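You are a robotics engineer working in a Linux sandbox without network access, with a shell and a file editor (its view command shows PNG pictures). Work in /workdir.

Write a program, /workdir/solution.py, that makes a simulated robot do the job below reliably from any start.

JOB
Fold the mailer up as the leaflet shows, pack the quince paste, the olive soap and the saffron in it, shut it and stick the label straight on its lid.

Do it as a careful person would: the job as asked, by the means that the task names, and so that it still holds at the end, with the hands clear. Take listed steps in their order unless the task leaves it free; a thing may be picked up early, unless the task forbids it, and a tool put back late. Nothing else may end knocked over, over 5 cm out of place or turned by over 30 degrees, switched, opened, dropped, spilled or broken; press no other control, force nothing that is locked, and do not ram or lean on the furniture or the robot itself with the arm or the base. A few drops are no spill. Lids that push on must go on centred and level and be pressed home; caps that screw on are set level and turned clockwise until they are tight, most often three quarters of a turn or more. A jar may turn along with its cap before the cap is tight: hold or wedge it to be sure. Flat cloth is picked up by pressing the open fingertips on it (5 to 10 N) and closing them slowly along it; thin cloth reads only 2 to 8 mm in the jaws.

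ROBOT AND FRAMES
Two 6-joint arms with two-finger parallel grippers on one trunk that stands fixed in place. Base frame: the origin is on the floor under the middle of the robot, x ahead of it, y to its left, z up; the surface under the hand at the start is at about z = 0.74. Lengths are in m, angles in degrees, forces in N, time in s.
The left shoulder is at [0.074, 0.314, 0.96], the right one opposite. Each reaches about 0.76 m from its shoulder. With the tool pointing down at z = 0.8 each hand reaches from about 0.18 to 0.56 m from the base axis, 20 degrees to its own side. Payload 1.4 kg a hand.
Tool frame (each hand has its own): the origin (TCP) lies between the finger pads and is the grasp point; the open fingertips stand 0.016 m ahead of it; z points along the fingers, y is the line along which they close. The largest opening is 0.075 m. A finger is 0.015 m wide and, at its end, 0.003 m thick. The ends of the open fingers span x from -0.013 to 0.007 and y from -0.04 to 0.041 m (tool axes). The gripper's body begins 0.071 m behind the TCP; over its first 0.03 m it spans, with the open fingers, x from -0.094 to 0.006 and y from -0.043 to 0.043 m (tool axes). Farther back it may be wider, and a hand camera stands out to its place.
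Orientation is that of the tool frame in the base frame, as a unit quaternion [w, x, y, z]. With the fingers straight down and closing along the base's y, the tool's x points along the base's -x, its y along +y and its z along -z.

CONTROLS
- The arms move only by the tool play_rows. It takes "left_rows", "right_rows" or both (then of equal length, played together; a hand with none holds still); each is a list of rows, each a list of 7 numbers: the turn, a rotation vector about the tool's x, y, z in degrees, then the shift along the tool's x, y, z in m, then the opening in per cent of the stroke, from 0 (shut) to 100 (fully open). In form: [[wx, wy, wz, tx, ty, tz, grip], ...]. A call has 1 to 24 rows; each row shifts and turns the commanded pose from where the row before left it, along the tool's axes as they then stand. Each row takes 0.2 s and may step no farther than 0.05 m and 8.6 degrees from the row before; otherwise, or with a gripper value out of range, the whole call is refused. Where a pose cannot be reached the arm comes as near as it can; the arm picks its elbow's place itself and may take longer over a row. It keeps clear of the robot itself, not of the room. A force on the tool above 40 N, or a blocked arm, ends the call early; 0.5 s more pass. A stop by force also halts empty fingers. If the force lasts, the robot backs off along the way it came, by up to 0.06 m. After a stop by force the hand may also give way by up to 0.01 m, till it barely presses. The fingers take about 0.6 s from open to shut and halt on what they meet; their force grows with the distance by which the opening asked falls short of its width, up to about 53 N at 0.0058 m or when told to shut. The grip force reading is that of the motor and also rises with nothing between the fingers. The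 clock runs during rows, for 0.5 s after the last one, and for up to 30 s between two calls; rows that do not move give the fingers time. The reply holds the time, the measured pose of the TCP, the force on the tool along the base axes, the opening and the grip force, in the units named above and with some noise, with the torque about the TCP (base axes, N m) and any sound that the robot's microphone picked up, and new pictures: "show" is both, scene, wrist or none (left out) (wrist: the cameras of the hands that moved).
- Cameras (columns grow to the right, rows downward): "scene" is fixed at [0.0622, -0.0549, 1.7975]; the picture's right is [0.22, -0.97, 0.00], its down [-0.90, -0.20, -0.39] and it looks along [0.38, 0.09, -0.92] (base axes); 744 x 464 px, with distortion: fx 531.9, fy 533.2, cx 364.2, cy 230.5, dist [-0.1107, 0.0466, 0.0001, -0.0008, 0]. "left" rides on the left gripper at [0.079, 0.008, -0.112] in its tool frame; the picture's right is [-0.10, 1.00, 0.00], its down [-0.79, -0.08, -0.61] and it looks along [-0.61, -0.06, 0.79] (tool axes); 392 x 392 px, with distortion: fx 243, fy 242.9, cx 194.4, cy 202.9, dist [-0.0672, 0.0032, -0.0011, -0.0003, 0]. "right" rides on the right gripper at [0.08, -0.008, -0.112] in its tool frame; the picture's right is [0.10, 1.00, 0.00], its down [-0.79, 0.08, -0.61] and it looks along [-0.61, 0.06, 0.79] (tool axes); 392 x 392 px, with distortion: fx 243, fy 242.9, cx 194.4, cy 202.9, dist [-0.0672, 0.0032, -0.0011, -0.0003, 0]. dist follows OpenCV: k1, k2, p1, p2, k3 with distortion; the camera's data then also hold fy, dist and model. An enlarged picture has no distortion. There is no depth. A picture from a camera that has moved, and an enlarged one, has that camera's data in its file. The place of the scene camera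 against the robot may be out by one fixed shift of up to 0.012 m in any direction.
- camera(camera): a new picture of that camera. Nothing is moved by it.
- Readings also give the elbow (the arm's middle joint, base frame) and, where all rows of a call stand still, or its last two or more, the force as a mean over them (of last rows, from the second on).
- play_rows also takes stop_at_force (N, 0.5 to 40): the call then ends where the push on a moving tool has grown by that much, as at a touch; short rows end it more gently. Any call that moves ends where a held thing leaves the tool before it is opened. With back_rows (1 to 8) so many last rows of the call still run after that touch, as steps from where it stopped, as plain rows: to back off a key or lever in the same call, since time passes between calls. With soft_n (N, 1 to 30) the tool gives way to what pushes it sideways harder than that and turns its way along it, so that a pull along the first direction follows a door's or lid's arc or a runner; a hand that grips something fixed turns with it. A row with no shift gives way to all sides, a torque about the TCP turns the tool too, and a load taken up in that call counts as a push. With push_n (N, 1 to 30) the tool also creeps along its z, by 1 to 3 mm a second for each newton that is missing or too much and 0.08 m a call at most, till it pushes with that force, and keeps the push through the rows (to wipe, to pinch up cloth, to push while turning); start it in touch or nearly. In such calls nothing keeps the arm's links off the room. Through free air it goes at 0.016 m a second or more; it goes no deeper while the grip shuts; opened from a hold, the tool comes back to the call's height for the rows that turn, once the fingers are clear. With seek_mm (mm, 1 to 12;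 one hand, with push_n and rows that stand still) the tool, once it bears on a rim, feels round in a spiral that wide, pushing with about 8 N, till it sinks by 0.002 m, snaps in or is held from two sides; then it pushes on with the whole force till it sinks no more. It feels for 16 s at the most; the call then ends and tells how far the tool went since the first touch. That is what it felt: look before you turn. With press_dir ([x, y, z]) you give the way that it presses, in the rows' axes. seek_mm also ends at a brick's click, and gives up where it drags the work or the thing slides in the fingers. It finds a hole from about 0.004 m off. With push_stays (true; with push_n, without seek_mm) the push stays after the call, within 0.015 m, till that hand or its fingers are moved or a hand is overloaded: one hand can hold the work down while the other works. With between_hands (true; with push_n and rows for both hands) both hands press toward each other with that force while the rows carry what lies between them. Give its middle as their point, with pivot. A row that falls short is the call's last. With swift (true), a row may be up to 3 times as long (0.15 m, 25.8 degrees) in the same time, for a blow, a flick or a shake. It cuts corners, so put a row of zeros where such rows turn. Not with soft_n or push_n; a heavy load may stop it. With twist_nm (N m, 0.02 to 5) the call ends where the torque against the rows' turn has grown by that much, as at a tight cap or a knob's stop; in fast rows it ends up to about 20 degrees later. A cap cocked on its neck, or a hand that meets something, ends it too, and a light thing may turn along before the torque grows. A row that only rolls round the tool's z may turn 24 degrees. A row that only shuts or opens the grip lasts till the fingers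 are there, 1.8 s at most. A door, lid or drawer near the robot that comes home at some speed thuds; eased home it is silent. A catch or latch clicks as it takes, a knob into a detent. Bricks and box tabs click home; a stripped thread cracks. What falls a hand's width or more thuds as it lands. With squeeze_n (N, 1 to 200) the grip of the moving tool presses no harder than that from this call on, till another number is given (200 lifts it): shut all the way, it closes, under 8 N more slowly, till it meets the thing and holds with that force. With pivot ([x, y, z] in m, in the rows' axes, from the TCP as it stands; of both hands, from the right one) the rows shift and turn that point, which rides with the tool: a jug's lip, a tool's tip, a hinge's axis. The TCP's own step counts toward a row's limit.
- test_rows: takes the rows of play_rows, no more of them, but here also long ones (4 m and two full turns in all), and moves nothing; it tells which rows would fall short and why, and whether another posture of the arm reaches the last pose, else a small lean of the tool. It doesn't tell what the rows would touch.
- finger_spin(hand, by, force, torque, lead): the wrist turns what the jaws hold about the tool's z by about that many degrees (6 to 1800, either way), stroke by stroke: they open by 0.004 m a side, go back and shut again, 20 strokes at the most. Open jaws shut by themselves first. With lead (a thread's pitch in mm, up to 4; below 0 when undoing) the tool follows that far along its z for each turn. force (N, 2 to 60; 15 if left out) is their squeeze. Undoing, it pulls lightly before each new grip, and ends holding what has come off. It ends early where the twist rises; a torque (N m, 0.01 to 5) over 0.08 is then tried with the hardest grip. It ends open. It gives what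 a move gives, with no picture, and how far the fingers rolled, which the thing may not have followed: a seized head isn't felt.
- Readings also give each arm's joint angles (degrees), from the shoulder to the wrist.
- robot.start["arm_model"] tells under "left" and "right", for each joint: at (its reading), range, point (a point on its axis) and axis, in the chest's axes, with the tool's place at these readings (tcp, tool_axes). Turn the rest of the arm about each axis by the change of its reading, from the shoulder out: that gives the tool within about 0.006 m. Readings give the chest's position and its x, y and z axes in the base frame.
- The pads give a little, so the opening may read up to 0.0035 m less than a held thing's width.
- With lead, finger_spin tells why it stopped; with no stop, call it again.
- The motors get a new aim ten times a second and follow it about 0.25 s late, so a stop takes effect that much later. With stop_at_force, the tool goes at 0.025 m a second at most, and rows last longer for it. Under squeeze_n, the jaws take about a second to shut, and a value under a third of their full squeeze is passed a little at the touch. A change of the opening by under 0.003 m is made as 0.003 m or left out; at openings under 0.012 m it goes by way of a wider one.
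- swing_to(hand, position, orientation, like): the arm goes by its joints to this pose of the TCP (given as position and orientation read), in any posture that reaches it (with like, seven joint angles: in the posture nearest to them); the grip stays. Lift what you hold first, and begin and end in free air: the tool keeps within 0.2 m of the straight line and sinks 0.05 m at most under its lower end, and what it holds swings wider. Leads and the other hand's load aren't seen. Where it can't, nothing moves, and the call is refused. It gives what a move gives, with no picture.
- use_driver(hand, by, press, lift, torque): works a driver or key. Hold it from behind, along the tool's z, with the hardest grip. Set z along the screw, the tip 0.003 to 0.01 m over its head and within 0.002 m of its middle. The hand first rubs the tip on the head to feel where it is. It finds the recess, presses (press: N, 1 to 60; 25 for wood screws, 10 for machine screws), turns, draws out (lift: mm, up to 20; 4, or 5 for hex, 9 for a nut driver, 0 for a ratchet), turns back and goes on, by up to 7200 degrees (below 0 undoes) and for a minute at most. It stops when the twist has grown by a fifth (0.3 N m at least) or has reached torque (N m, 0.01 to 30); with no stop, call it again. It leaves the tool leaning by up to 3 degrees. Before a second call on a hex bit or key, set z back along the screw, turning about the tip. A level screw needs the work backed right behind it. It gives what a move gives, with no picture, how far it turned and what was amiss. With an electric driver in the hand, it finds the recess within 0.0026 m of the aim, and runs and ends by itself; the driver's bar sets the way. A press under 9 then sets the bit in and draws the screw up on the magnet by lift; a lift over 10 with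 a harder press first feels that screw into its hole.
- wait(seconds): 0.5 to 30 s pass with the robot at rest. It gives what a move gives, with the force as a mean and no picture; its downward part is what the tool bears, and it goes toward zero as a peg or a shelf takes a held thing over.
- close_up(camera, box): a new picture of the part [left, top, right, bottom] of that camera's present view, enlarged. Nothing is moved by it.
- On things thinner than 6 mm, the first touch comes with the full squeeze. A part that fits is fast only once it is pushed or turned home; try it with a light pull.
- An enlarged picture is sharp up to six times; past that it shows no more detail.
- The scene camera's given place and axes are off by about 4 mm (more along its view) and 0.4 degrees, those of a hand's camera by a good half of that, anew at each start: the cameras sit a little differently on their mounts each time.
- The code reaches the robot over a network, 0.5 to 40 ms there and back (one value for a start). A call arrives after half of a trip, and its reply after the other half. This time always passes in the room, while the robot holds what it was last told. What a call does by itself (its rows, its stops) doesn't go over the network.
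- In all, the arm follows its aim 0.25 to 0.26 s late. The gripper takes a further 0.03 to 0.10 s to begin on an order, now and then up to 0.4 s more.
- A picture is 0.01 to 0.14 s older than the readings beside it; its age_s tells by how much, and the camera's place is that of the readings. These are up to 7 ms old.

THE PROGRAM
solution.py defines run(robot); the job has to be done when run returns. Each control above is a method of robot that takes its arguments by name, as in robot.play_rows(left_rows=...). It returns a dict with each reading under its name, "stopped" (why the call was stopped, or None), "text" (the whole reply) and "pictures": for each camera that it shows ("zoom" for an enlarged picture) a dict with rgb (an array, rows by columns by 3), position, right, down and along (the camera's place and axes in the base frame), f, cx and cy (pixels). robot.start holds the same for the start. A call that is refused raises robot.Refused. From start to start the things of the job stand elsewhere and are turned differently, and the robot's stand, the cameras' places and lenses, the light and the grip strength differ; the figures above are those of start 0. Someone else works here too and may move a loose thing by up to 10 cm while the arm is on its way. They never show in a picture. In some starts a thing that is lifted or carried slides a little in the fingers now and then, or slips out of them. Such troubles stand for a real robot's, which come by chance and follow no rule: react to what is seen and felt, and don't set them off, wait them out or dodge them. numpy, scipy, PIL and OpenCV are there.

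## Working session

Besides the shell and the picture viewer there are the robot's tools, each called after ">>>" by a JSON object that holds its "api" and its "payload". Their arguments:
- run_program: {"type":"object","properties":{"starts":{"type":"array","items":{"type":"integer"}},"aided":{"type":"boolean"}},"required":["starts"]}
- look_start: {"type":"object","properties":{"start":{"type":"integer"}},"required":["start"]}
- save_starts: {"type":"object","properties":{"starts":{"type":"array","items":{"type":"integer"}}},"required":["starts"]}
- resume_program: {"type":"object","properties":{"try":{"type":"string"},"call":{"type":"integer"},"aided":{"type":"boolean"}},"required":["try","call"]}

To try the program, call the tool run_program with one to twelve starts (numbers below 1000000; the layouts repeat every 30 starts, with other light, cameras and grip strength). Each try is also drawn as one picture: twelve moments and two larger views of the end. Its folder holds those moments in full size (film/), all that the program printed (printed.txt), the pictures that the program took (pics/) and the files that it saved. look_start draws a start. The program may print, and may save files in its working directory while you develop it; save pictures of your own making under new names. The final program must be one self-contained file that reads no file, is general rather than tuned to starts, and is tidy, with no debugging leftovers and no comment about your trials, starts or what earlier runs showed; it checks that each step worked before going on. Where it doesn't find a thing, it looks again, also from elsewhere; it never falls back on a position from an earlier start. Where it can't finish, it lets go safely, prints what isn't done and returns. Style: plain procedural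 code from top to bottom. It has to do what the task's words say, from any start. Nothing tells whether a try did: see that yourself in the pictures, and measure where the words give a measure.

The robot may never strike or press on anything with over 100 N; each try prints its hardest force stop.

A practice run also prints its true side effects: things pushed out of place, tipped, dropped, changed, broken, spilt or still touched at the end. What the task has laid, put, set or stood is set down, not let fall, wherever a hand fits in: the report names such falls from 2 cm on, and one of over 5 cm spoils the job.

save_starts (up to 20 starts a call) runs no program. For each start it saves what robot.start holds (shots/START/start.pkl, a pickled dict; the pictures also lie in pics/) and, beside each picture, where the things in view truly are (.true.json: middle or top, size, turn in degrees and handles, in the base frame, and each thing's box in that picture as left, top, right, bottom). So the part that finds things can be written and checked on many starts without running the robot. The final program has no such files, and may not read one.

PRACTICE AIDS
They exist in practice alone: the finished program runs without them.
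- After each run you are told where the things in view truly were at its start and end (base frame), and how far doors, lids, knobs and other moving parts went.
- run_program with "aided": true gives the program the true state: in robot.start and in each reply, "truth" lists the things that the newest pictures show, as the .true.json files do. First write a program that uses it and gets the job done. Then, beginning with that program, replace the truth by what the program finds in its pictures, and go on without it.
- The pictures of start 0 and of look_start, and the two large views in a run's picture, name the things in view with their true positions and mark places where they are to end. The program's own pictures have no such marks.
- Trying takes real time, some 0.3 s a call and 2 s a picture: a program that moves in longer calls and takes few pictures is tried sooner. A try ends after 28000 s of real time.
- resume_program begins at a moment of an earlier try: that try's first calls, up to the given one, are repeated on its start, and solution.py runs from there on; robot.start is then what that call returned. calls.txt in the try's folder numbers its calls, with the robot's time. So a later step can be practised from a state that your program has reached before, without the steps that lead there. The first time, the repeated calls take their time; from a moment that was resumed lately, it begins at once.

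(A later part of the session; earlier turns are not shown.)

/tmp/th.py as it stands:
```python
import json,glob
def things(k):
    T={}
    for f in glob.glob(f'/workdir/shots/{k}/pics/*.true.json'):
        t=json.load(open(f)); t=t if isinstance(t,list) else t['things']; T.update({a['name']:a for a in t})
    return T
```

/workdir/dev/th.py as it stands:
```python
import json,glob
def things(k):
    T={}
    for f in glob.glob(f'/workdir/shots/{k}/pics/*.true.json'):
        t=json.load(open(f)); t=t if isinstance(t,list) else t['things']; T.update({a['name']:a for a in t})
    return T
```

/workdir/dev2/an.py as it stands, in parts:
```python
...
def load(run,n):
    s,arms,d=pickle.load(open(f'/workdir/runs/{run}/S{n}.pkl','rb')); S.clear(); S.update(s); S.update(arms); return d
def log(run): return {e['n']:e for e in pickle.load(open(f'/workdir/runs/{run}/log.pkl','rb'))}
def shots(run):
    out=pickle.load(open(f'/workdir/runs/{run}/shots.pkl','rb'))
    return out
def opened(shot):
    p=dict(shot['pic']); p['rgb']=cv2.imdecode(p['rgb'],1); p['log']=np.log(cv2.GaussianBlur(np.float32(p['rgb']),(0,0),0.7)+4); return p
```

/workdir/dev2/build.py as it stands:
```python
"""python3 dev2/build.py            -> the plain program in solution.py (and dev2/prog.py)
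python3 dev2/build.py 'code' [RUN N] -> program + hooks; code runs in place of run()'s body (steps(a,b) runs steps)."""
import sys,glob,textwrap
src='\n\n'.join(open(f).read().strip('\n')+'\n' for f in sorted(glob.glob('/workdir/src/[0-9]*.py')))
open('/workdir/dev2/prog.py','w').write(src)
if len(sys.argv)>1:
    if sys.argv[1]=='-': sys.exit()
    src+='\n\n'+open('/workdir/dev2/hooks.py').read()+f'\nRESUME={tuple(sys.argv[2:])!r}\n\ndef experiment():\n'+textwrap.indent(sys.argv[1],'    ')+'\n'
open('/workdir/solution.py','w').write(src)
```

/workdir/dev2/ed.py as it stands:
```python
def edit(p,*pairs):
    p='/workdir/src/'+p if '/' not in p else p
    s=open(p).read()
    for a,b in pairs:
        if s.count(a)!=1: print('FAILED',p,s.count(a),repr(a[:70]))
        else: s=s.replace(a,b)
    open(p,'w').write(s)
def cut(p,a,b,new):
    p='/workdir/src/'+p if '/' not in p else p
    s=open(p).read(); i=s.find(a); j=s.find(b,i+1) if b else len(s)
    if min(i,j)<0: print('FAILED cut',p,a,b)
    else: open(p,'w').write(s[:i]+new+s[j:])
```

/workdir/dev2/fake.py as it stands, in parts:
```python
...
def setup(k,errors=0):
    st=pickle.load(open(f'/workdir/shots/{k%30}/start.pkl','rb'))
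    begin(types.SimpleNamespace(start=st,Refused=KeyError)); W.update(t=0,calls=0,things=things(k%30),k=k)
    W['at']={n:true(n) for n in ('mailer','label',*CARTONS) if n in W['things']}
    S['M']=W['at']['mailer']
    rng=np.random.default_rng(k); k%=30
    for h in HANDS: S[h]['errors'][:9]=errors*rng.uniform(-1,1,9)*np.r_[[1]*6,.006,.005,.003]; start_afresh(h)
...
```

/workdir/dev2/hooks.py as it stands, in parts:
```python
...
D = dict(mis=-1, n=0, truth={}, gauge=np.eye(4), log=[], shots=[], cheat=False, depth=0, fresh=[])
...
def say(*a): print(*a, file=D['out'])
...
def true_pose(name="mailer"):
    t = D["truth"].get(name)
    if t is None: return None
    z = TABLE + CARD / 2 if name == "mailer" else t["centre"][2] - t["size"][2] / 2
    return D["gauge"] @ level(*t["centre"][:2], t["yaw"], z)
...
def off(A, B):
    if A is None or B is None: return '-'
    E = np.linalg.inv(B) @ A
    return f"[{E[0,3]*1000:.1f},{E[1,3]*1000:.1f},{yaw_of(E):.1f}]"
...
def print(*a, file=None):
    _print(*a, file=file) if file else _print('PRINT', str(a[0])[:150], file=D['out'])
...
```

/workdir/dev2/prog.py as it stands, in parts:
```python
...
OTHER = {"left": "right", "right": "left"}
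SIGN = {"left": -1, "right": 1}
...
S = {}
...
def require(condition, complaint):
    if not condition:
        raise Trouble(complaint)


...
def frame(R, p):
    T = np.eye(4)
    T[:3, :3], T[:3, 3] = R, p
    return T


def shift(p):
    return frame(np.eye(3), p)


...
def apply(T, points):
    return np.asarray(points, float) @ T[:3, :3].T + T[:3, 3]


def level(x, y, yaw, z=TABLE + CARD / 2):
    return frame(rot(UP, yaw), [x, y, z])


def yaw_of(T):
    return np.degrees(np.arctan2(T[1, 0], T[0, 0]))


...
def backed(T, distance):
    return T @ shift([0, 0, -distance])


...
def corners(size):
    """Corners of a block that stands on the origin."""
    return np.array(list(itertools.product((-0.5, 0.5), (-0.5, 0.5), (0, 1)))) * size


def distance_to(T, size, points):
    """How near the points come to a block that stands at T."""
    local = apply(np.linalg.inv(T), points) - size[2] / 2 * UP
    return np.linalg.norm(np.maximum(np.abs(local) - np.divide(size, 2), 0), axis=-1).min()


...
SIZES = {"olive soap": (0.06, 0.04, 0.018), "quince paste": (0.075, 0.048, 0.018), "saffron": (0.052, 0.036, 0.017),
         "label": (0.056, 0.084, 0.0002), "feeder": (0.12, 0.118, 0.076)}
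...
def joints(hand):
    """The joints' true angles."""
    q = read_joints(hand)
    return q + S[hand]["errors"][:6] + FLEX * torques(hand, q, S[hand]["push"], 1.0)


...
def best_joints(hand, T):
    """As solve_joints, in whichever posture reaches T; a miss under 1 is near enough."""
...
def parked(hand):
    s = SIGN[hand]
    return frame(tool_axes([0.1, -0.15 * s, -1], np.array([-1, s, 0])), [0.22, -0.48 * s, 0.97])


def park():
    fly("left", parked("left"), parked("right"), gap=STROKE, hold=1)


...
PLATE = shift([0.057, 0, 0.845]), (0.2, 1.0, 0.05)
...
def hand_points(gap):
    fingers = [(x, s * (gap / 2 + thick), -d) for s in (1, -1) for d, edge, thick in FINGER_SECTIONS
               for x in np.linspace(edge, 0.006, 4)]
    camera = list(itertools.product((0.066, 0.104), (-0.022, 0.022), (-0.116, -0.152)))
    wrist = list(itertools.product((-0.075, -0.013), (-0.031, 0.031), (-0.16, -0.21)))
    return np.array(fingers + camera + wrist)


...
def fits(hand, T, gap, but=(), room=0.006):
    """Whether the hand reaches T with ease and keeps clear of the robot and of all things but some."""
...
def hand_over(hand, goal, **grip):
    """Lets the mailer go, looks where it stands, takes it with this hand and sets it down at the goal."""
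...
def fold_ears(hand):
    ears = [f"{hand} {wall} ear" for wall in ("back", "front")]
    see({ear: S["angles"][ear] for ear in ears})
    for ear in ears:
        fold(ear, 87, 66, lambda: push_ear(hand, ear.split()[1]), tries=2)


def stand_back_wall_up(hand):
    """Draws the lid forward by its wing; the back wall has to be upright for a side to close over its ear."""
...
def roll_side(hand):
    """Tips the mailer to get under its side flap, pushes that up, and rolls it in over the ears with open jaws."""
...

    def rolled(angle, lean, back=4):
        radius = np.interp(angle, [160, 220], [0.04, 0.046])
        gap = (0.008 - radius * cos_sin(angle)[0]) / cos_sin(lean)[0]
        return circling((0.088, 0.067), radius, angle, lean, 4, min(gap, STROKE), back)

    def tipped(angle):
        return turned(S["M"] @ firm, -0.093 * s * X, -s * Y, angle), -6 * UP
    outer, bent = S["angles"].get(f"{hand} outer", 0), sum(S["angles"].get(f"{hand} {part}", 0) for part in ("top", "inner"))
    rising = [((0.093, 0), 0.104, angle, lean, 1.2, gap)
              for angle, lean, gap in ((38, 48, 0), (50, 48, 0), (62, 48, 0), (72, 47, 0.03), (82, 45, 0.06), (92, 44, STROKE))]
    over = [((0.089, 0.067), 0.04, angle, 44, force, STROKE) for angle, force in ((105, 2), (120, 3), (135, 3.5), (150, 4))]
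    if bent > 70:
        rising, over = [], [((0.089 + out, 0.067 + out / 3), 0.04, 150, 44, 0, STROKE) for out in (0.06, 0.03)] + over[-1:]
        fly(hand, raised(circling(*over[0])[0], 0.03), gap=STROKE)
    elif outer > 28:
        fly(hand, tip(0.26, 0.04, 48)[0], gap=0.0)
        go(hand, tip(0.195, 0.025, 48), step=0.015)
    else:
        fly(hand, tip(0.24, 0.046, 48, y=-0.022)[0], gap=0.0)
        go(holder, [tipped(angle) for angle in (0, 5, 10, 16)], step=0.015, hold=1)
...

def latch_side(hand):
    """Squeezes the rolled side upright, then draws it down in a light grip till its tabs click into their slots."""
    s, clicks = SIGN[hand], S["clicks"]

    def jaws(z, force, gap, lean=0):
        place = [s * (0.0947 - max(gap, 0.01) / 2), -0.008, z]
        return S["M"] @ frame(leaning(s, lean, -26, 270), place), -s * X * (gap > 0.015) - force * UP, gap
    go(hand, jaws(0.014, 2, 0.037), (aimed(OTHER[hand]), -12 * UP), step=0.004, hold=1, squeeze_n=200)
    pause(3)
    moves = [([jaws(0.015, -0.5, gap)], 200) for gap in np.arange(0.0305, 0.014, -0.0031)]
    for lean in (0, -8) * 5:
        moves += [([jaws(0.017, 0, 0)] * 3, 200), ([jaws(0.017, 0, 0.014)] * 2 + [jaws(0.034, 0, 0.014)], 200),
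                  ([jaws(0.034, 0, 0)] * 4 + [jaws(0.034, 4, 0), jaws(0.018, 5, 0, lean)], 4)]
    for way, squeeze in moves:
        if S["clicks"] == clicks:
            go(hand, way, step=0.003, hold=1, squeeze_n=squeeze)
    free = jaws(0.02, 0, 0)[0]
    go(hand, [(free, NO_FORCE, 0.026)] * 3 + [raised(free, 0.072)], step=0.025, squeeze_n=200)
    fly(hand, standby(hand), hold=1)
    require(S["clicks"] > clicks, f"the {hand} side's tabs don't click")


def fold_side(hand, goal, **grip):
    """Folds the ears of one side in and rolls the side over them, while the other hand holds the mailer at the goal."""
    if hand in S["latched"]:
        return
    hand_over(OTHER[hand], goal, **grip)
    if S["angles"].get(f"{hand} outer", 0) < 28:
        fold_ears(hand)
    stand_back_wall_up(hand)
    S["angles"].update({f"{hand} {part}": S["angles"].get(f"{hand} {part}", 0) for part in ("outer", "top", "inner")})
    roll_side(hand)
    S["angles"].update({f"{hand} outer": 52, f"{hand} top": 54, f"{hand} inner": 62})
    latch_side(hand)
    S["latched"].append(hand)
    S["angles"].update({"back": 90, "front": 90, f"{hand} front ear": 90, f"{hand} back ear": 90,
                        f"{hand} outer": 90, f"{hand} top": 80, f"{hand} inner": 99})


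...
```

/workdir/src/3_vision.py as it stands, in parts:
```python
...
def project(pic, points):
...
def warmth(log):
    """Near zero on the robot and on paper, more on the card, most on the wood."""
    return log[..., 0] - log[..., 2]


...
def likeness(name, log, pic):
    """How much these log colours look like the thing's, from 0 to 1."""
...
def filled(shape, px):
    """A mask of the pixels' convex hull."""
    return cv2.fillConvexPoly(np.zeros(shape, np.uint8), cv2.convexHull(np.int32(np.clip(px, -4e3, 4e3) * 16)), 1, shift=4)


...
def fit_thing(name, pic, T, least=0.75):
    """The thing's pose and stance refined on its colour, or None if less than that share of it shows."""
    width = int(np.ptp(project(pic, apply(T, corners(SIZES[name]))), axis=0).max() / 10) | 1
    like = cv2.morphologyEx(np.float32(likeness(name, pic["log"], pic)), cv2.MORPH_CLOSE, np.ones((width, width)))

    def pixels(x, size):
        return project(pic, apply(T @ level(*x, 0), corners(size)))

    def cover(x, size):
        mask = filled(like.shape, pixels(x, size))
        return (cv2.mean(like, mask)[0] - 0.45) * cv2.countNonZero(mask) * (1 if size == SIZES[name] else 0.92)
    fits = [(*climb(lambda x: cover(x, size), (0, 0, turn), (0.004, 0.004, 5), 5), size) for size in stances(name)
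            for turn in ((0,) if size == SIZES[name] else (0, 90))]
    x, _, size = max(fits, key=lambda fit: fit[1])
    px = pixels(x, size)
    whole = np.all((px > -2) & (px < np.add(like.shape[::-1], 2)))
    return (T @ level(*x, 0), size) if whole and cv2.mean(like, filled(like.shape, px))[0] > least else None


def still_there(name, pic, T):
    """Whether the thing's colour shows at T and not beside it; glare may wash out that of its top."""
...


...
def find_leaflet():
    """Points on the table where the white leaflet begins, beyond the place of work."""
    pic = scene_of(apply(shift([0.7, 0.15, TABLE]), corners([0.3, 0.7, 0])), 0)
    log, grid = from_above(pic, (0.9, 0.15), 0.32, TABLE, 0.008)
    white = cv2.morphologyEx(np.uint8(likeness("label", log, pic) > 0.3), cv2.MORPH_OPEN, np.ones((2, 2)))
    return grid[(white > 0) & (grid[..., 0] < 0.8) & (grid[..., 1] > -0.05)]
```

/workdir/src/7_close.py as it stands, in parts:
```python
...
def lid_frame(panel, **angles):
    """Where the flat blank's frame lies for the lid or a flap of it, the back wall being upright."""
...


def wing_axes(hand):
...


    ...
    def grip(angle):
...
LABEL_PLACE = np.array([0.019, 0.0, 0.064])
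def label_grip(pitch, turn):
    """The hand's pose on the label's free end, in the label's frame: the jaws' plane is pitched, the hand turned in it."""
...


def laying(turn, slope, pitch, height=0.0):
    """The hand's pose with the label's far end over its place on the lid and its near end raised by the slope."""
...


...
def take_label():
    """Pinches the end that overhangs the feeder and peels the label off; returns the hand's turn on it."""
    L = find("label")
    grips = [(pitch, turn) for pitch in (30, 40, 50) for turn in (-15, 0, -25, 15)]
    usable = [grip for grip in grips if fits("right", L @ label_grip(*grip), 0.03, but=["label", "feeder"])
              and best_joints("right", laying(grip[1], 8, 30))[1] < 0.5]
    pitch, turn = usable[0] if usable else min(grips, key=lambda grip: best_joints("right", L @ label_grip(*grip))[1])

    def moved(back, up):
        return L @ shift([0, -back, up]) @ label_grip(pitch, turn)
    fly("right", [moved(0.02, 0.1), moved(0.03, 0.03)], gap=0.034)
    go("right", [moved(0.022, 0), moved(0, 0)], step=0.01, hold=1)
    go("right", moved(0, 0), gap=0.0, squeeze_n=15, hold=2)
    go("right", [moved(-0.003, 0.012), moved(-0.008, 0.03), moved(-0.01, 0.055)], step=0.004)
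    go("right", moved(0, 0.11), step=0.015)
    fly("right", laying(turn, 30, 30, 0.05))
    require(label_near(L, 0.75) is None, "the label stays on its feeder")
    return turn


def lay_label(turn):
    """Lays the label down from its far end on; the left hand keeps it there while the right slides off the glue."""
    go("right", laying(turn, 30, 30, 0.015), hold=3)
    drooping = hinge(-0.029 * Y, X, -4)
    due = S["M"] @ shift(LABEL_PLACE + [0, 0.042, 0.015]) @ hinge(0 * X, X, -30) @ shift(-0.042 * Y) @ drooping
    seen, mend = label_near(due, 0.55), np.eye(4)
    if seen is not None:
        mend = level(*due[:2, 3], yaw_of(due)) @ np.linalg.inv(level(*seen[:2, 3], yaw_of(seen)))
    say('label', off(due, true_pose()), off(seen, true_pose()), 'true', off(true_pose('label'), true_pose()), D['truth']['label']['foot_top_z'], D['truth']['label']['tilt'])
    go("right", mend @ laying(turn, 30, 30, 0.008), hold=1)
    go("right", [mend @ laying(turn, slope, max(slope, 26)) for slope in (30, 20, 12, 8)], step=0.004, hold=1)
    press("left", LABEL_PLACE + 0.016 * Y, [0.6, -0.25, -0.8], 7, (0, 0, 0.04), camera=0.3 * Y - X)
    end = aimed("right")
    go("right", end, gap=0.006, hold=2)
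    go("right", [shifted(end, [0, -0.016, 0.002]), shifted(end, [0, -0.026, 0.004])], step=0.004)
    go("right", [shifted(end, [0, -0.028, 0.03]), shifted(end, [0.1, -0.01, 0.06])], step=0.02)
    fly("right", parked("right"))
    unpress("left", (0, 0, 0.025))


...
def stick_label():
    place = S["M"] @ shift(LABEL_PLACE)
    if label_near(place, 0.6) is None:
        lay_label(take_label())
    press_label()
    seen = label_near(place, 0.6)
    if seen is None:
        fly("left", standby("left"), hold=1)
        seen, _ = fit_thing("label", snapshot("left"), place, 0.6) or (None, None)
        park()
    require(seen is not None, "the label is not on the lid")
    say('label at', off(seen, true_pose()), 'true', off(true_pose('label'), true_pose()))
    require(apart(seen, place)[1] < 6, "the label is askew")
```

View /tmp/z.png

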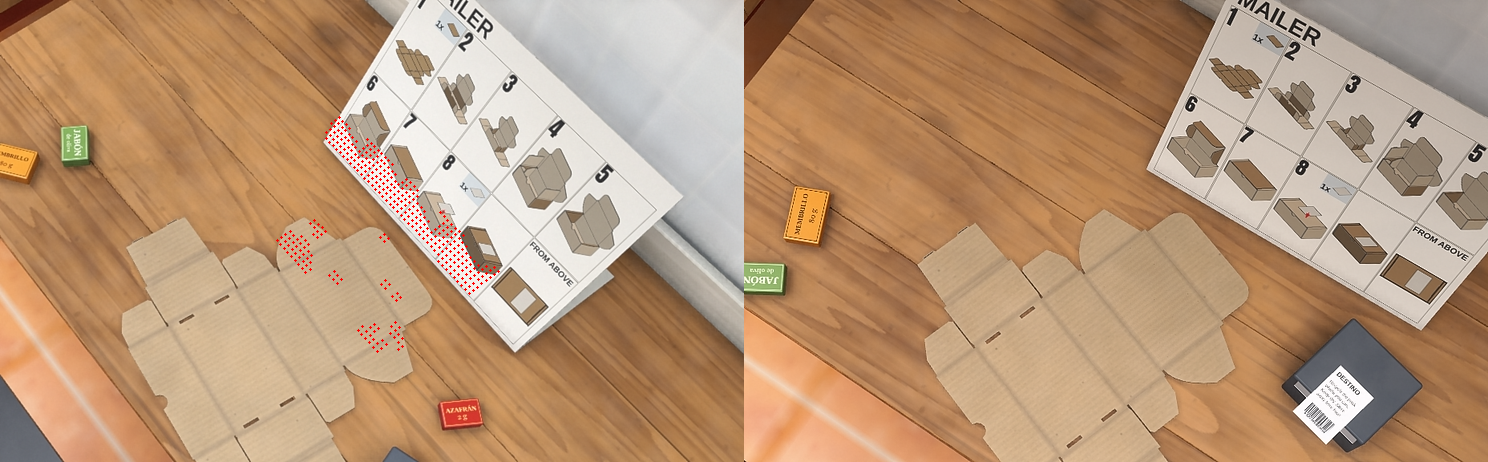

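```bash
cd /workdir; cat > /tmp/e.py <<'E'
import sys; sys.path.insert(0,'/workdir/dev2')
from ed import *
edit('3_vision.py',
 ('''    white = cv2.morphologyEx(np.uint8(likeness("label", log, pic) > 0.3), cv2.MORPH_OPEN, np.ones((2, 2)))
''','''    white = (warmth(log) < S["card"]["scene"] - 0.2) & (log[..., 0] > np.median(pic["log"][..., 0]) - 0.35)
    white = cv2.morphologyEx(np.uint8(white), cv2.MORPH_OPEN, np.ones((2, 2)))
'''),
 ('''    px = pixels(x, size)
    whole = np.all((px > -2) & (px < np.add(like.shape[::-1], 2)))
    return (T @ level(*x, 0), size) if whole and cv2.mean(like, filled(like.shape, px))[0] > least else None
''','''    px, T = pixels(x, size), T @ level(*x, 0)
    whole = np.all((px > -2) & (px < np.add(like.shape[::-1], 2))) and cv2.mean(like, filled(like.shape, px))[0] > least
    return (T, size) if whole and (name != "label" or still_there(name, pic, T)) else None
'''))
edit('6_fold.py',
 ('''    s, clicks = SIGN[hand], S["clicks"]
''','''    s = SIGN[hand]
'''),
 ('''        if S["clicks"] == clicks:
''','''        if not clicked(hand):
'''),
 ('''    require(S["clicks"] > clicks, f"the {hand} side's tabs don't click")''','''    require(clicked(hand), f"the {hand} side's tabs don't click")'''),
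 ('''def latch_side(hand):''','''def clicked(side):
    """Whether a click has been heard since the rolling of this side began."""
    return S["clicks"] > S[side].get("clicks", np.inf)


def latch_side(hand):'''))
cut('6_fold.py','''    if hand in S["latched"]:
        return
''','''    S["latched"].append(hand)''','''    if not clicked(hand):
        hand_over(OTHER[hand], goal, **grip)
        if S["angles"].get(f"{hand} outer", 0) < 28:
            fold_ears(hand)
        stand_back_wall_up(hand)
        S[hand]["clicks"] = S["clicks"]
        roll_side(hand)
        S["angles"].update({f"{hand} outer": 52, f"{hand} top": 54, f"{hand} inner": 62})
        latch_side(hand)
''')
edit('6_fold.py',
 ('''    outer, bent = S["angles"].get(f"{hand} outer", 0), sum(S["angles"].get(f"{hand} {part}", 0) for part in ("top", "inner"))
''','''    outer, top, inner = (S["angles"].setdefault(f"{hand} {part}", 0) for part in ("outer", "top", "inner"))
'''),("    if bent > 70:","    if top + inner > 70:"))
edit('7_close.py',
 ('''    say('label', off(due, true_pose()), off(seen, true_pose()), 'true', off(true_pose('label'), true_pose()), D['truth']['label']['foot_top_z'], D['truth']['label']['tilt'])
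''',''),
 ('''    say('label at', off(seen, true_pose()), 'true', off(true_pose('label'), true_pose()))
''',''),
 ('''        mend = level(*due[:2, 3], yaw_of(due)) @ np.linalg.inv(level(*seen[:2, 3], yaw_of(seen)))
''','''        error = np.linalg.inv(due) @ seen
        mend = due @ np.linalg.inv(level(error[0, 3], 0, yaw_of(error), 0)) @ np.linalg.inv(due)
'''),
 ('''    place = S["M"] @ shift(LABEL_PLACE)
''','''    place = S["M"] @ shift(LABEL_PLACE)
    park()
'''),
 ('''        lay_label(take_label())
''','''        lay_label(take_label())
'''),
 ('''    usable = [grip for grip in grips if fits("right", L @ label_grip(*grip), 0.03, but=["label", "feeder"])
              and best_joints("right", laying(grip[1], 8, 30))[1] < 0.5]
    pitch, turn = usable[0] if usable else min(grips, key=lambda grip: best_joints("right", L @ label_grip(*grip))[1])

    def moved(back, up):
        return L @ shift([0, -back, up]) @ label_grip(pitch, turn)
''','''
    def awkwardness(grip):
        way = [L @ shift([0, -back, up]) @ label_grip(*grip) for back, up in ((0.02, 0.1), (0.03, 0.03), (0, 0), (0, 0.11))]
        miss = max(best_joints("right", T)[1] for T in (*way, laying(grip[1], 8, 30)))
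        return max(miss, 0.5), not fits("right", way[2], 0.03, but=["label", "feeder"])
    pitch, turn = min(grips, key=awkwardness)

    def moved(back, up):
        return L @ shift([0, -back, up]) @ label_grip(pitch, turn)
'''))
E
python3 /tmp/e.py; python3 dev2/build.py -; cat > /tmp/v.py <<'E'
import sys; sys.path[:0]=['/workdir/dev2']
from an import *
import prog as P
ims=[]
for d in sorted(glob.glob('runs/09[67]_*')):
    run=d[5:]
    try: SH=shots(run)
    except Exception: continue
    load(run,max(int(f.split('/S')[-1][:-4]) for f in glob.glob(f'/workdir/runs/{run}/S*.pkl')))
    out=run
    for sh in SH:
        if 'find_leaflet' in sh['fn']:
            pic=opened(sh); P.scene_of=lambda *a: pic
            pts=P.find_leaflet()
            out+=f" leaflet {len(pts)} {pts[:,0].min() if len(pts) else 0:.3f}"
            im=np.ascontiguousarray(pic['rgb'][...,::-1])
            for u,v in project(pic,pts) if len(pts) else []: cv2.circle(im,(int(u),int(v)),2,(0,0,255),-1)
            ims.append(cv2.resize(im,(372,231),interpolation=cv2.INTER_AREA)); break
    last=None
    for k,sh in enumerate(SH):
        if 'label' in sh['truth'] and (sh['fn'][-2:-1]==['label_near'] or ('find' in sh['fn'] and ('take_label' in sh['fn'] or 'clear_table' in sh['fn']) and 'label' in sh['fresh'] and sh['pic']['f']>1200)):
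            t=sh['truth']['label']; T=sh['gauge']@level(*t['centre'][:2],t['yaw'],t['centre'][2]); pic=opened(sh)
            px=project(pic,T[:3,3])
            if np.abs(px-[372,231]).max()>100: continue
            like=likeness('label',pic['log'],pic)
            near,far=(filled(like.shape,project(pic,apply(T,corners(np.add(SIZES['label'],(m,m,0)))))) for m in (0.014,0.05))
            out+=f" {[f for f in sh['fn'] if 'label' in f or f=='clear_table'][-2:][0][:5]}:{like[far>near].sum()/like[near>0].sum():.2f}"
    print(out)
ims=ims[:20]; ims+= [np.zeros_like(ims[0])]*(-len(ims)%4)
cv2.imwrite('/tmp/z.png',np.vstack([np.hstack(ims[i:i+4]) for i in range(0,len(ims),4)]))
E
python3 /tmp/v.py
```

```text
096_start11 clear:0.00 clear:0.00 clear:0.00
096_start15 leaflet 645 0.660 clear:0.00 stick:0.00
096_start19 leaflet 0 0.000 clear:0.04
096_start2 leaflet 376 0.700 clear:0.01
096_start28 leaflet 226 0.708 clear:0.00 stick:0.00
096_start3 leaflet 62 0.788 clear:0.00
096_start6 leaflet 526 0.676 clear:0.00 stick:0.00
096_start7 leaflet 747 0.620 clear:0.00
097_start30 leaflet 260 0.708 clear:0.00
097_start31 leaflet 353 0.716 clear:0.00 stick:0.00 lay_l:0.00 stick:0.00
097_start34 leaflet 262 0.764 clear:0.00
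097_start35 leaflet 160 0.772 clear:0.00 stick:0.00 lay_l:0.00 stick:0.00
097_start38 leaflet 301 0.692 clear:0.00
097_start39 leaflet 496 0.676 clear:0.00
097_start42 leaflet 0 0.000 clear:0.00 stick:0.00 lay_l:0.00 stick:0.00
097_start43 leaflet 522 0.660 clear:0.00 stick:0.00 lay_l:0.00 stick:0.00
097_start44 leaflet 173 0.764 clear:0.01 lay_l:0.00 stick:0.00
097_start46 leaflet 247 0.740 clear:0.05
097_start47 leaflet 38 0.780 clear:0.00 lay_l:0.00 stick:0.00
097_start48 leaflet 456 0.692 clear:0.00 lay_l:0.00 stick:0.00
```

View /tmp/z.png

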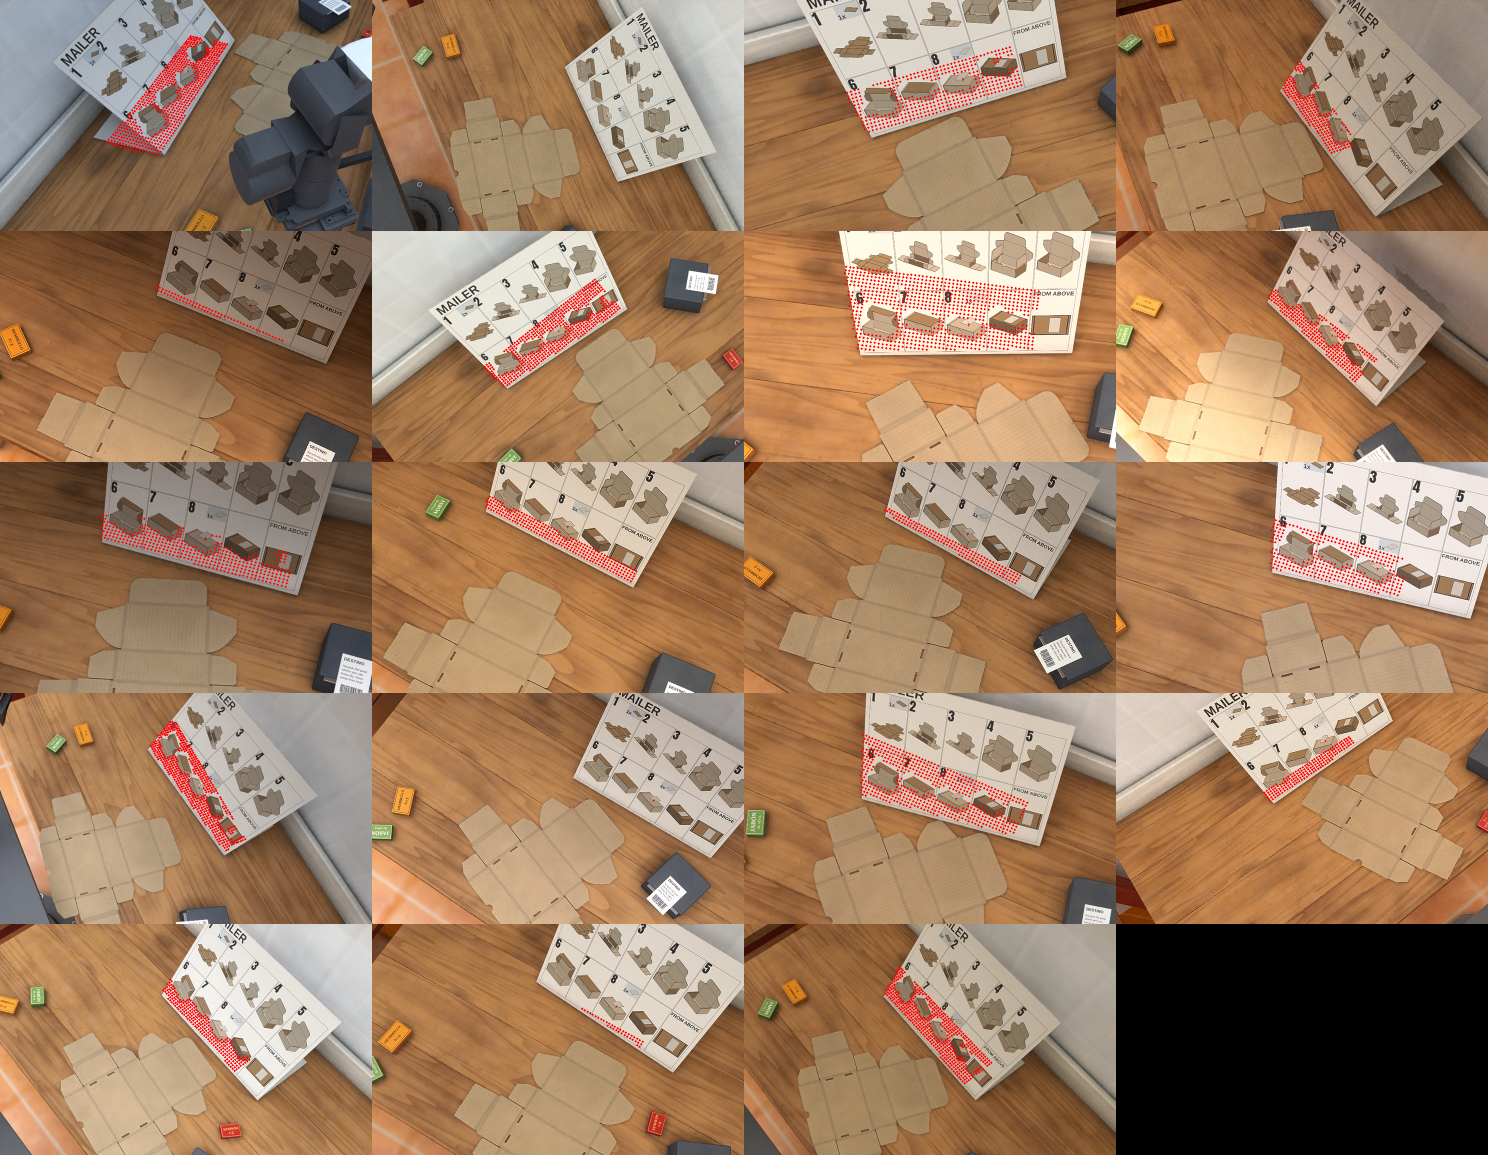

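```bash
cd /workdir; cat > /tmp/e.py <<'E'
import sys; sys.path.insert(0,'/workdir/dev2')
from ed import *
edit('7_close.py',
 ('''        error = np.linalg.inv(due) @ seen
        mend = due @ np.linalg.inv(level(error[0, 3], 0, yaw_of(error), 0)) @ np.linalg.inv(due)
''','''        flat = level(*due[:2, 3], yaw_of(due))
        error = np.linalg.inv(flat) @ seen
        mend = flat @ level(-error[0, 3], 0, -yaw_of(error), 0) @ np.linalg.inv(flat)
'''))
E
python3 /tmp/e.py; python3 dev2/build.py -; cat > /tmp/o.py <<'E'
import sys; sys.path[:0]=['/workdir/dev2']
from near import *
for run,n,hand in (('097_start34',790,'left'),('097_start34',844,'right'),('097_start30',792,'left'),('097_start30',846,'right')):
    load(run,n); wing=f'{hand} wing'; print(run,hand)
    def grip(angle): return lid_frame(wing, **{wing: angle}) @ frame(wing_axes(hand), [0.114 * SIGN[hand], 0.17, 0])
    q=None
    for a,b,g in ((0,.06,.036),(0,0,.036),(20,0,0.003),(45,0,.003),(72,0,.003),(38,0,.03),(38,.055,.03)):
        T=backed(grip(a),b); q,miss=best_joints(hand,T)
        print(a,b,np.round(q),round(miss,2),'plate',round(distance_to(*PLATE,apply(T,hand_points(g))),3),near({hand:q,OTHER[hand]:joints(OTHER[hand])},{hand:g,OTHER[hand]:0.003},S['M'],{**S['angles'],wing:a},0.008,False))
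E
python3 /tmp/o.py; python3 dev2/fake.py "[0,6,14,16,18,25]" 1 13 3.5 | cut -c1-150
```

```text
097_start34 left
0 0.06 [ -8.  18. 108.  53.  40. -85.] 0.0 plate 0.212 ['r.fin1/front -3', 'r.root1/front 6', 'r.fin-1/front 3', 'r.root-1/front 6', 'r.nose/tuck -6']
0 0 [ -0.  20. 115.  34.  41. -73.] 0.0 plate 0.218 ['r.fin1/front -3', 'r.root1/front 6', 'r.fin-1/front 3', 'r.root-1/front 6', 'r.nose/tuck -6']
20 0 [  3.   8. 134.   7.  50. -43.] 0.0 plate 0.152 ['l.fin1/LW -2', 'l.fin-1/LW 2', 'r.fin1/front -3', 'r.root1/front 6', 'r.fin-1/front 3', 'r.root-1/front 6', 'r.nose/tuck -6']
45 0 [ 13.  -2. 146. -11.  74. -12.] 0.0 plate 0.091 ['l.fin1/LW -2', 'l.fin-1/LW 1', 'r.fin1/front -3', 'r.root1/front 6', 'r.fin-1/front 3', 'r.root-1/front 6', 'r.nose/tuck -6']
72 0 [ 28.  -2. 146.  -9. 105.  16.] 0.0 plate 0.066 ['l.fin1/LW -1', 'l.fin-1/LW 1', 'r.fin1/front -3', 'r.root1/front 6', 'r.fin-1/front 3', 'r.root-1/front 6', 'r.nose/tuck -6']
38 0 [ 10.  -0. 144.  -8.  66. -20.] 0.0 plate 0.105 ['r.fin1/front -3', 'r.root1/front 6', 'r.fin-1/front 3', 'r.root-1/front 6', 'r.nose/tuck -6']
38 0.055 [  4. -14. 145.   7.  63. -25.] 0.0 plate 0.078 ['r.fin1/front -3', 'r.root1/front 6', 'r.fin-1/front 3', 'r.root-1/front 6', 'r.nose/tuck -6']
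097_start34 right
0 0.06 [ 19.  19. 106.  28.  46. -50.] 0.0 plate 0.239 ['l.fin1/front -2', 'l.fin1/LT 7', 'l.fin1/LI 7', 'l.root1/front 5', 'l.root1/LT 7', 'l.root1/LI 7', 'l.fin-1/front 2', 'l.fin-1/LT 7', 'l.fin-1/LI 7', 'l.root-1/front 5', 'l.root-1/LT 7', 'l.root-1/LI 7']
0 0 [ 25.  26. 106.  16.  49. -43.] 0.0 plate 0.241 ['l.fin1/front -2', 'l.fin1/LT 7', 'l.fin1/LI 7', 'l.root1/front 5', 'l.root1/LT 7', 'l.root1/LI 7', 'l.fin-1/front 2', 'l.fin-1/LT 7', 'l.fin-1/LI 7', 'l.root-1/front 5', 'l.root-1/LT 7', 'l.root-1/LI 7']
20 0 [ 31.  18. 120.  -1.  65. -19.] 0.0 plate 0.174 ['r.fin1/RW 2', 'r.fin-1/RW -2', 'l.fin1/front -2', 'l.fin1/LT 7', 'l.fin1/LI 7', 'l.root1/front 5', 'l.root1/LT 7', 'l.root1/LI 7', 'l.fin-1/front 2', 'l.fin-1/LT 7', 'l.fin-1/LI 7', 'l.root-1/front 5', 'l.root-1/LT 7', 'l.root-1/LI 7']
45 0 [ 41.  15. 124.  -7.  91.   4.] 0.0 plate 0.11 ['r.fin1/RW 1', 'r.fin-1/RW -2', 'l.fin1/front -2', 'l.fin1/LT 7', 'l.fin1/LI 7', 'l.root1/front 5', 'l.root1/LT 7', 'l.root1/LI 7', 'l.fin-1/front 2', 'l.fin-1/LT 7', 'l.fin-1/LI 7', 'l.root-1/front 5', 'l.root-1/LT 7', 'l.root-1/LI 7']
72 0 [ 50.  20. 115.   6. 118.  31.] 0.0 plate 0.08 ['r.fin1/RW 1', 'r.fin-1/RW -1', 'l.fin1/front -2', 'l.fin1/LT 7', 'l.fin1/LI 7', 'l.root1/front 5', 'l.root1/LT 7', 'l.root1/LI 7', 'l.fin-1/front 2', 'l.fin-1/LT 7', 'l.fin-1/LI 7', 'l.root-1/front 5', 'l.root-1/LT 7', 'l.root-1/LI 7']
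38 0 [ 38.  15. 124.  -7.  84.  -2.] 0.0 plate 0.125 ['l.fin1/front -2', 'l.fin1/LT 7', 'l.fin1/LI 7', 'l.root1/front 5', 'l.root1/LT 7', 'l.root1/LI 7', 'l.fin-1/front 2', 'l.fin-1/LT 7', 'l.fin-1/LI 7', 'l.root-1/front 5', 'l.root-1/LT 7', 'l.root-1/LI 7']
38 0.055 [ 37.   2. 130.   1.  83.  -3.] 0.0 plate 0.1 ['l.fin1/front -2', 'l.fin1/LT 7', 'l.fin1/LI 7', 'l.root1/front 5', 'l.root1/LT 7', 'l.root1/LI 7', 'l.fin-1/front 2', 'l.fin-1/LT 7', 'l.fin-1/LI 7', 'l.root-1/front 5', 'l.root-1/LT 7', 'l.root-1/LI 7']
097_start30 left
0 0.06 [ -8.  25.  97.  63.  40. -84.] 0.0 plate 0.228 ['r.fin1/front -2', 'r.fin1/RT 6', 'r.fin1/RI 6', 'r.root1/RT 8', 'r.root1/RI 8', 'r.fin-1/front 2', 'r.fin-1/RT 6', 'r.fin-1/RI 6', 'r.root-1/RT 8', 'r.root-1/RI 8']
0 0 [ -0.  26. 105.  45.  39. -72.] 0.0 plate 0.23 ['r.fin1/front -2', 'r.fin1/RT 6', 'r.fin1/RI 6', 'r.root1/RT 8', 'r.root1/RI 8', 'r.fin-1/front 2', 'r.fin-1/RT 6', 'r.fin-1/RI 6', 'r.root-1/RT 8', 'r.root-1/RI 8']
20 0 [  3.  12. 124.  18.  49. -41.] 0.0 plate 0.165 ['l.fin1/LW -2', 'l.fin-1/LW 2', 'r.fin1/front -2', 'r.fin1/RT 6', 'r.fin1/RI 6', 'r.root1/RT 8', 'r.root1/RI 8', 'r.fin-1/front 2', 'r.fin-1/RT 6', 'r.fin-1/RI 6', 'r.root-1/RT 8', 'r.root-1/RI 8']
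45 0 [ 12.   1. 137.   2.  71. -11.] 0.0 plate 0.106 ['l.fin1/LW -2', 'l.fin-1/LW 1', 'r.fin1/front -2', 'r.fin1/RT 6', 'r.fin1/RI 6', 'r.root1/RT 8', 'r.root1/RI 8', 'r.fin-1/front 2', 'r.fin-1/RT 6', 'r.fin-1/RI 6', 'r.root-1/RT 8', 'r.root-1/RI 8']
72 0 [ 26.   0. 136.   4. 101.  17.] 0.0 plate 0.083 ['l.fin1/LW -1', 'l.fin-1/LW 1', 'r.fin1/front -2', 'r.fin1/RT 6', 'r.fin1/RI 6', 'r.root1/RT 8', 'r.root1/RI 8', 'r.fin-1/front 2', 'r.fin-1/RT 6', 'r.fin-1/RI 6', 'r.root-1/RT 8', 'r.root-1/RI 8']
38 0 [  9.   4. 134.   4.  64. -19.] 0.0 plate 0.119 ['r.fin1/front -2', 'r.fin1/RT 6', 'r.fin1/RI 6', 'r.root1/RT 8', 'r.root1/RI 8', 'r.fin-1/front 2', 'r.fin-1/RT 6', 'r.fin-1/RI 6', 'r.root-1/RT 8', 'r.root-1/RI 8']
38 0.055 [  4.  -7. 134.  18.  61. -24.] 0.0 plate 0.102 ['r.fin1/front -2', 'r.fin1/RT 6', 'r.fin1/RI 6', 'r.root1/RT 8', 'r.root1/RI 8', 'r.fin-1/front 2', 'r.fin-1/RT 6', 'r.fin-1/RI 6', 'r.root-1/RT 8', 'r.root-1/RI 8']
097_start30 right
0 0.06 [ 15.  27.  96.  39.  42. -56.] 0.0 plate 0.244 ['l.fin1/front 4', 'l.fin1/LT 7', 'l.fin1/LI 7', 'l.root1/LT 7', 'l.root1/LI 7', 'l.fin-1/front -4', 'l.fin-1/LT 7', 'l.fin-1/LI 7', 'l.root-1/LT 7', 'l.root-1/LI 7']
0 0 [ 21.  32.  98.  26.  44. -47.] 0.0 plate 0.244 ['l.fin1/front 4', 'l.fin1/LT 7', 'l.fin1/LI 7', 'l.root1/LT 7', 'l.root1/LI 7', 'l.fin-1/front -4', 'l.fin-1/LT 7', 'l.fin-1/LI 7', 'l.root-1/LT 7', 'l.root-1/LI 7']
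20 0 [ 25.  22. 114.   6.  59. -22.] 0.0 plate 0.176 ['r.fin1/RW 2', 'r.fin-1/RW -2', 'l.fin1/front 4', 'l.fin1/LT 7', 'l.fin1/LI 7', 'l.root1/LT 7', 'l.root1/LI 7', 'l.fin-1/front -4', 'l.fin-1/LT 7', 'l.fin-1/LI 7', 'l.root-1/LT 7', 'l.root-1/LI 7']
45 0 [ 34.  17. 121.  -1.  84.   2.] 0.0 plate 0.112 ['r.fin1/RW 1', 'r.fin-1/RW -2', 'l.fin1/front 4', 'l.fin1/LT 7', 'l.fin1/LI 7', 'l.root1/LT 7', 'l.root1/LI 7', 'l.fin-1/front -4', 'l.fin-1/LT 7', 'l.fin-1/LI 7', 'l.root-1/LT 7', 'l.root-1/LI 7']
72 0 [ 44.  20. 113.   9. 111.  28.] 0.0 plate 0.082 ['r.fin1/RW 1', 'r.fin-1/RW -1', 'l.fin1/front 4', 'l.fin1/LT 7', 'l.fin1/LI 7', 'l.root1/LT 7', 'l.root1/LI 7', 'l.fin-1/front -4', 'l.fin-1/LT 7', 'l.fin-1/LI 7', 'l.root-1/LT 7', 'l.root-1/LI 7']
38 0 [ 32.  17. 120.  -1.  77.  -4.] 0.0 plate 0.127 ['l.fin1/front 4', 'l.fin1/LT 7', 'l.fin1/LI 7', 'l.root1/LT 7', 'l.root1/LI 7', 'l.fin-1/front -4', 'l.fin-1/LT 7', 'l.fin-1/LI 7', 'l.root-1/LT 7', 'l.root-1/LI 7']
38 0.055 [ 29.   6. 124.   7.  75.  -6.] 0.0 plate 0.109 ['l.fin1/front 4', 'l.fin1/LT 7', 'l.fin1/LI 7', 'l.root1/LT 7', 'l.root1/LI 7', 'l.fin-1/front -4', 'l.fin-1/LT 7', 'l.fin-1/LI 7', 'l.root-1/LT 7', 'l.root-1/LI 7']
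0  20 KeyError('scene') ['lay_out:1343', 'find_leaflet:912'] calls 11 views [3, 3] drags None [('olive soap', ('left', 180, 35), [0.38, 0.49])] cpu 0
6  19 KeyError('scene') ['lay_out:1343', 'find_leaflet:912'] calls 11 views [3, 3] drags None [('quince paste', ('left', 0, 20), [0.38, 0.49])] cpu 0
14  39 KeyError('scene') ['lay_out:1343', 'find_leaflet:912'] calls 21 views [3, 3] drags None [('olive soap', ('left', 0, 20), [0.38, 0.49]), ('quinc
16  38 KeyError('scene') ['lay_out:1343', 'find_leaflet:912'] calls 21 views [3, 3] drags None [('olive soap', ('left', 180, 20), [0.44, 0.49]), ('saf
18  38 KeyError('scene') ['lay_out:1343', 'find_leaflet:912'] calls 21 views [3, 3] drags None [('olive soap', ('left', 180, 20), [0.38, 0.49]), ('qui
25  56 KeyError('scene') ['lay_out:1343', 'find_leaflet:912'] calls 27 views [3, 3] drags None [('olive soap', ('left', 0, 20), [0.38, 0.49]), ('shove
```

```bash
cd /workdir; sed -i "s/^    S\['M'\]=W\['at'\]\['mailer'\]/    S['M']=W['at']['mailer']; S['card']['scene']=0.45/" dev2/fake.py; python3 dev2/fake.py "[0,6,14,16,18,25]" 1 13 3.5 | cut -c1-110; python3 dev2/reach.py "range(30,60)" 4.5 1 2>&1 | tail -20; python3 dev2/build.py 'steps(0,13,cheat=False)'
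```

```text
0  20 52 89 143 171 180 275 370 492 583 630 699 calls 349 views [3, 3, 3, 3] drags 2 [('olive soap', ('left', 
6  19 68 105 159 188 197 291 386 490 580 628 699 calls 345 views [3, 3, 3, 3] drags 3 [('quince paste', ('left
14  39 118 155 209 238 249 343 438 541 632 680 752 calls 366 views [3, 3, 3, 3] drags 5 [('olive soap', ('left
16  38 88 125 179 208 217 312 406 512 603 651 721 calls 355 views [3, 3, 3, 3] drags 3 [('olive soap', ('left'
18  38 85 122 176 205 214 309 403 529 619 667 738 calls 365 views [3, 3, 3, 3] drags 3 [('olive soap', ('left'
25  56 87 125 179 207 216 311 406 509 600 648 718 calls 356 views [3, 3, 3, 3] drags 2 [('olive soap', ('left'
```

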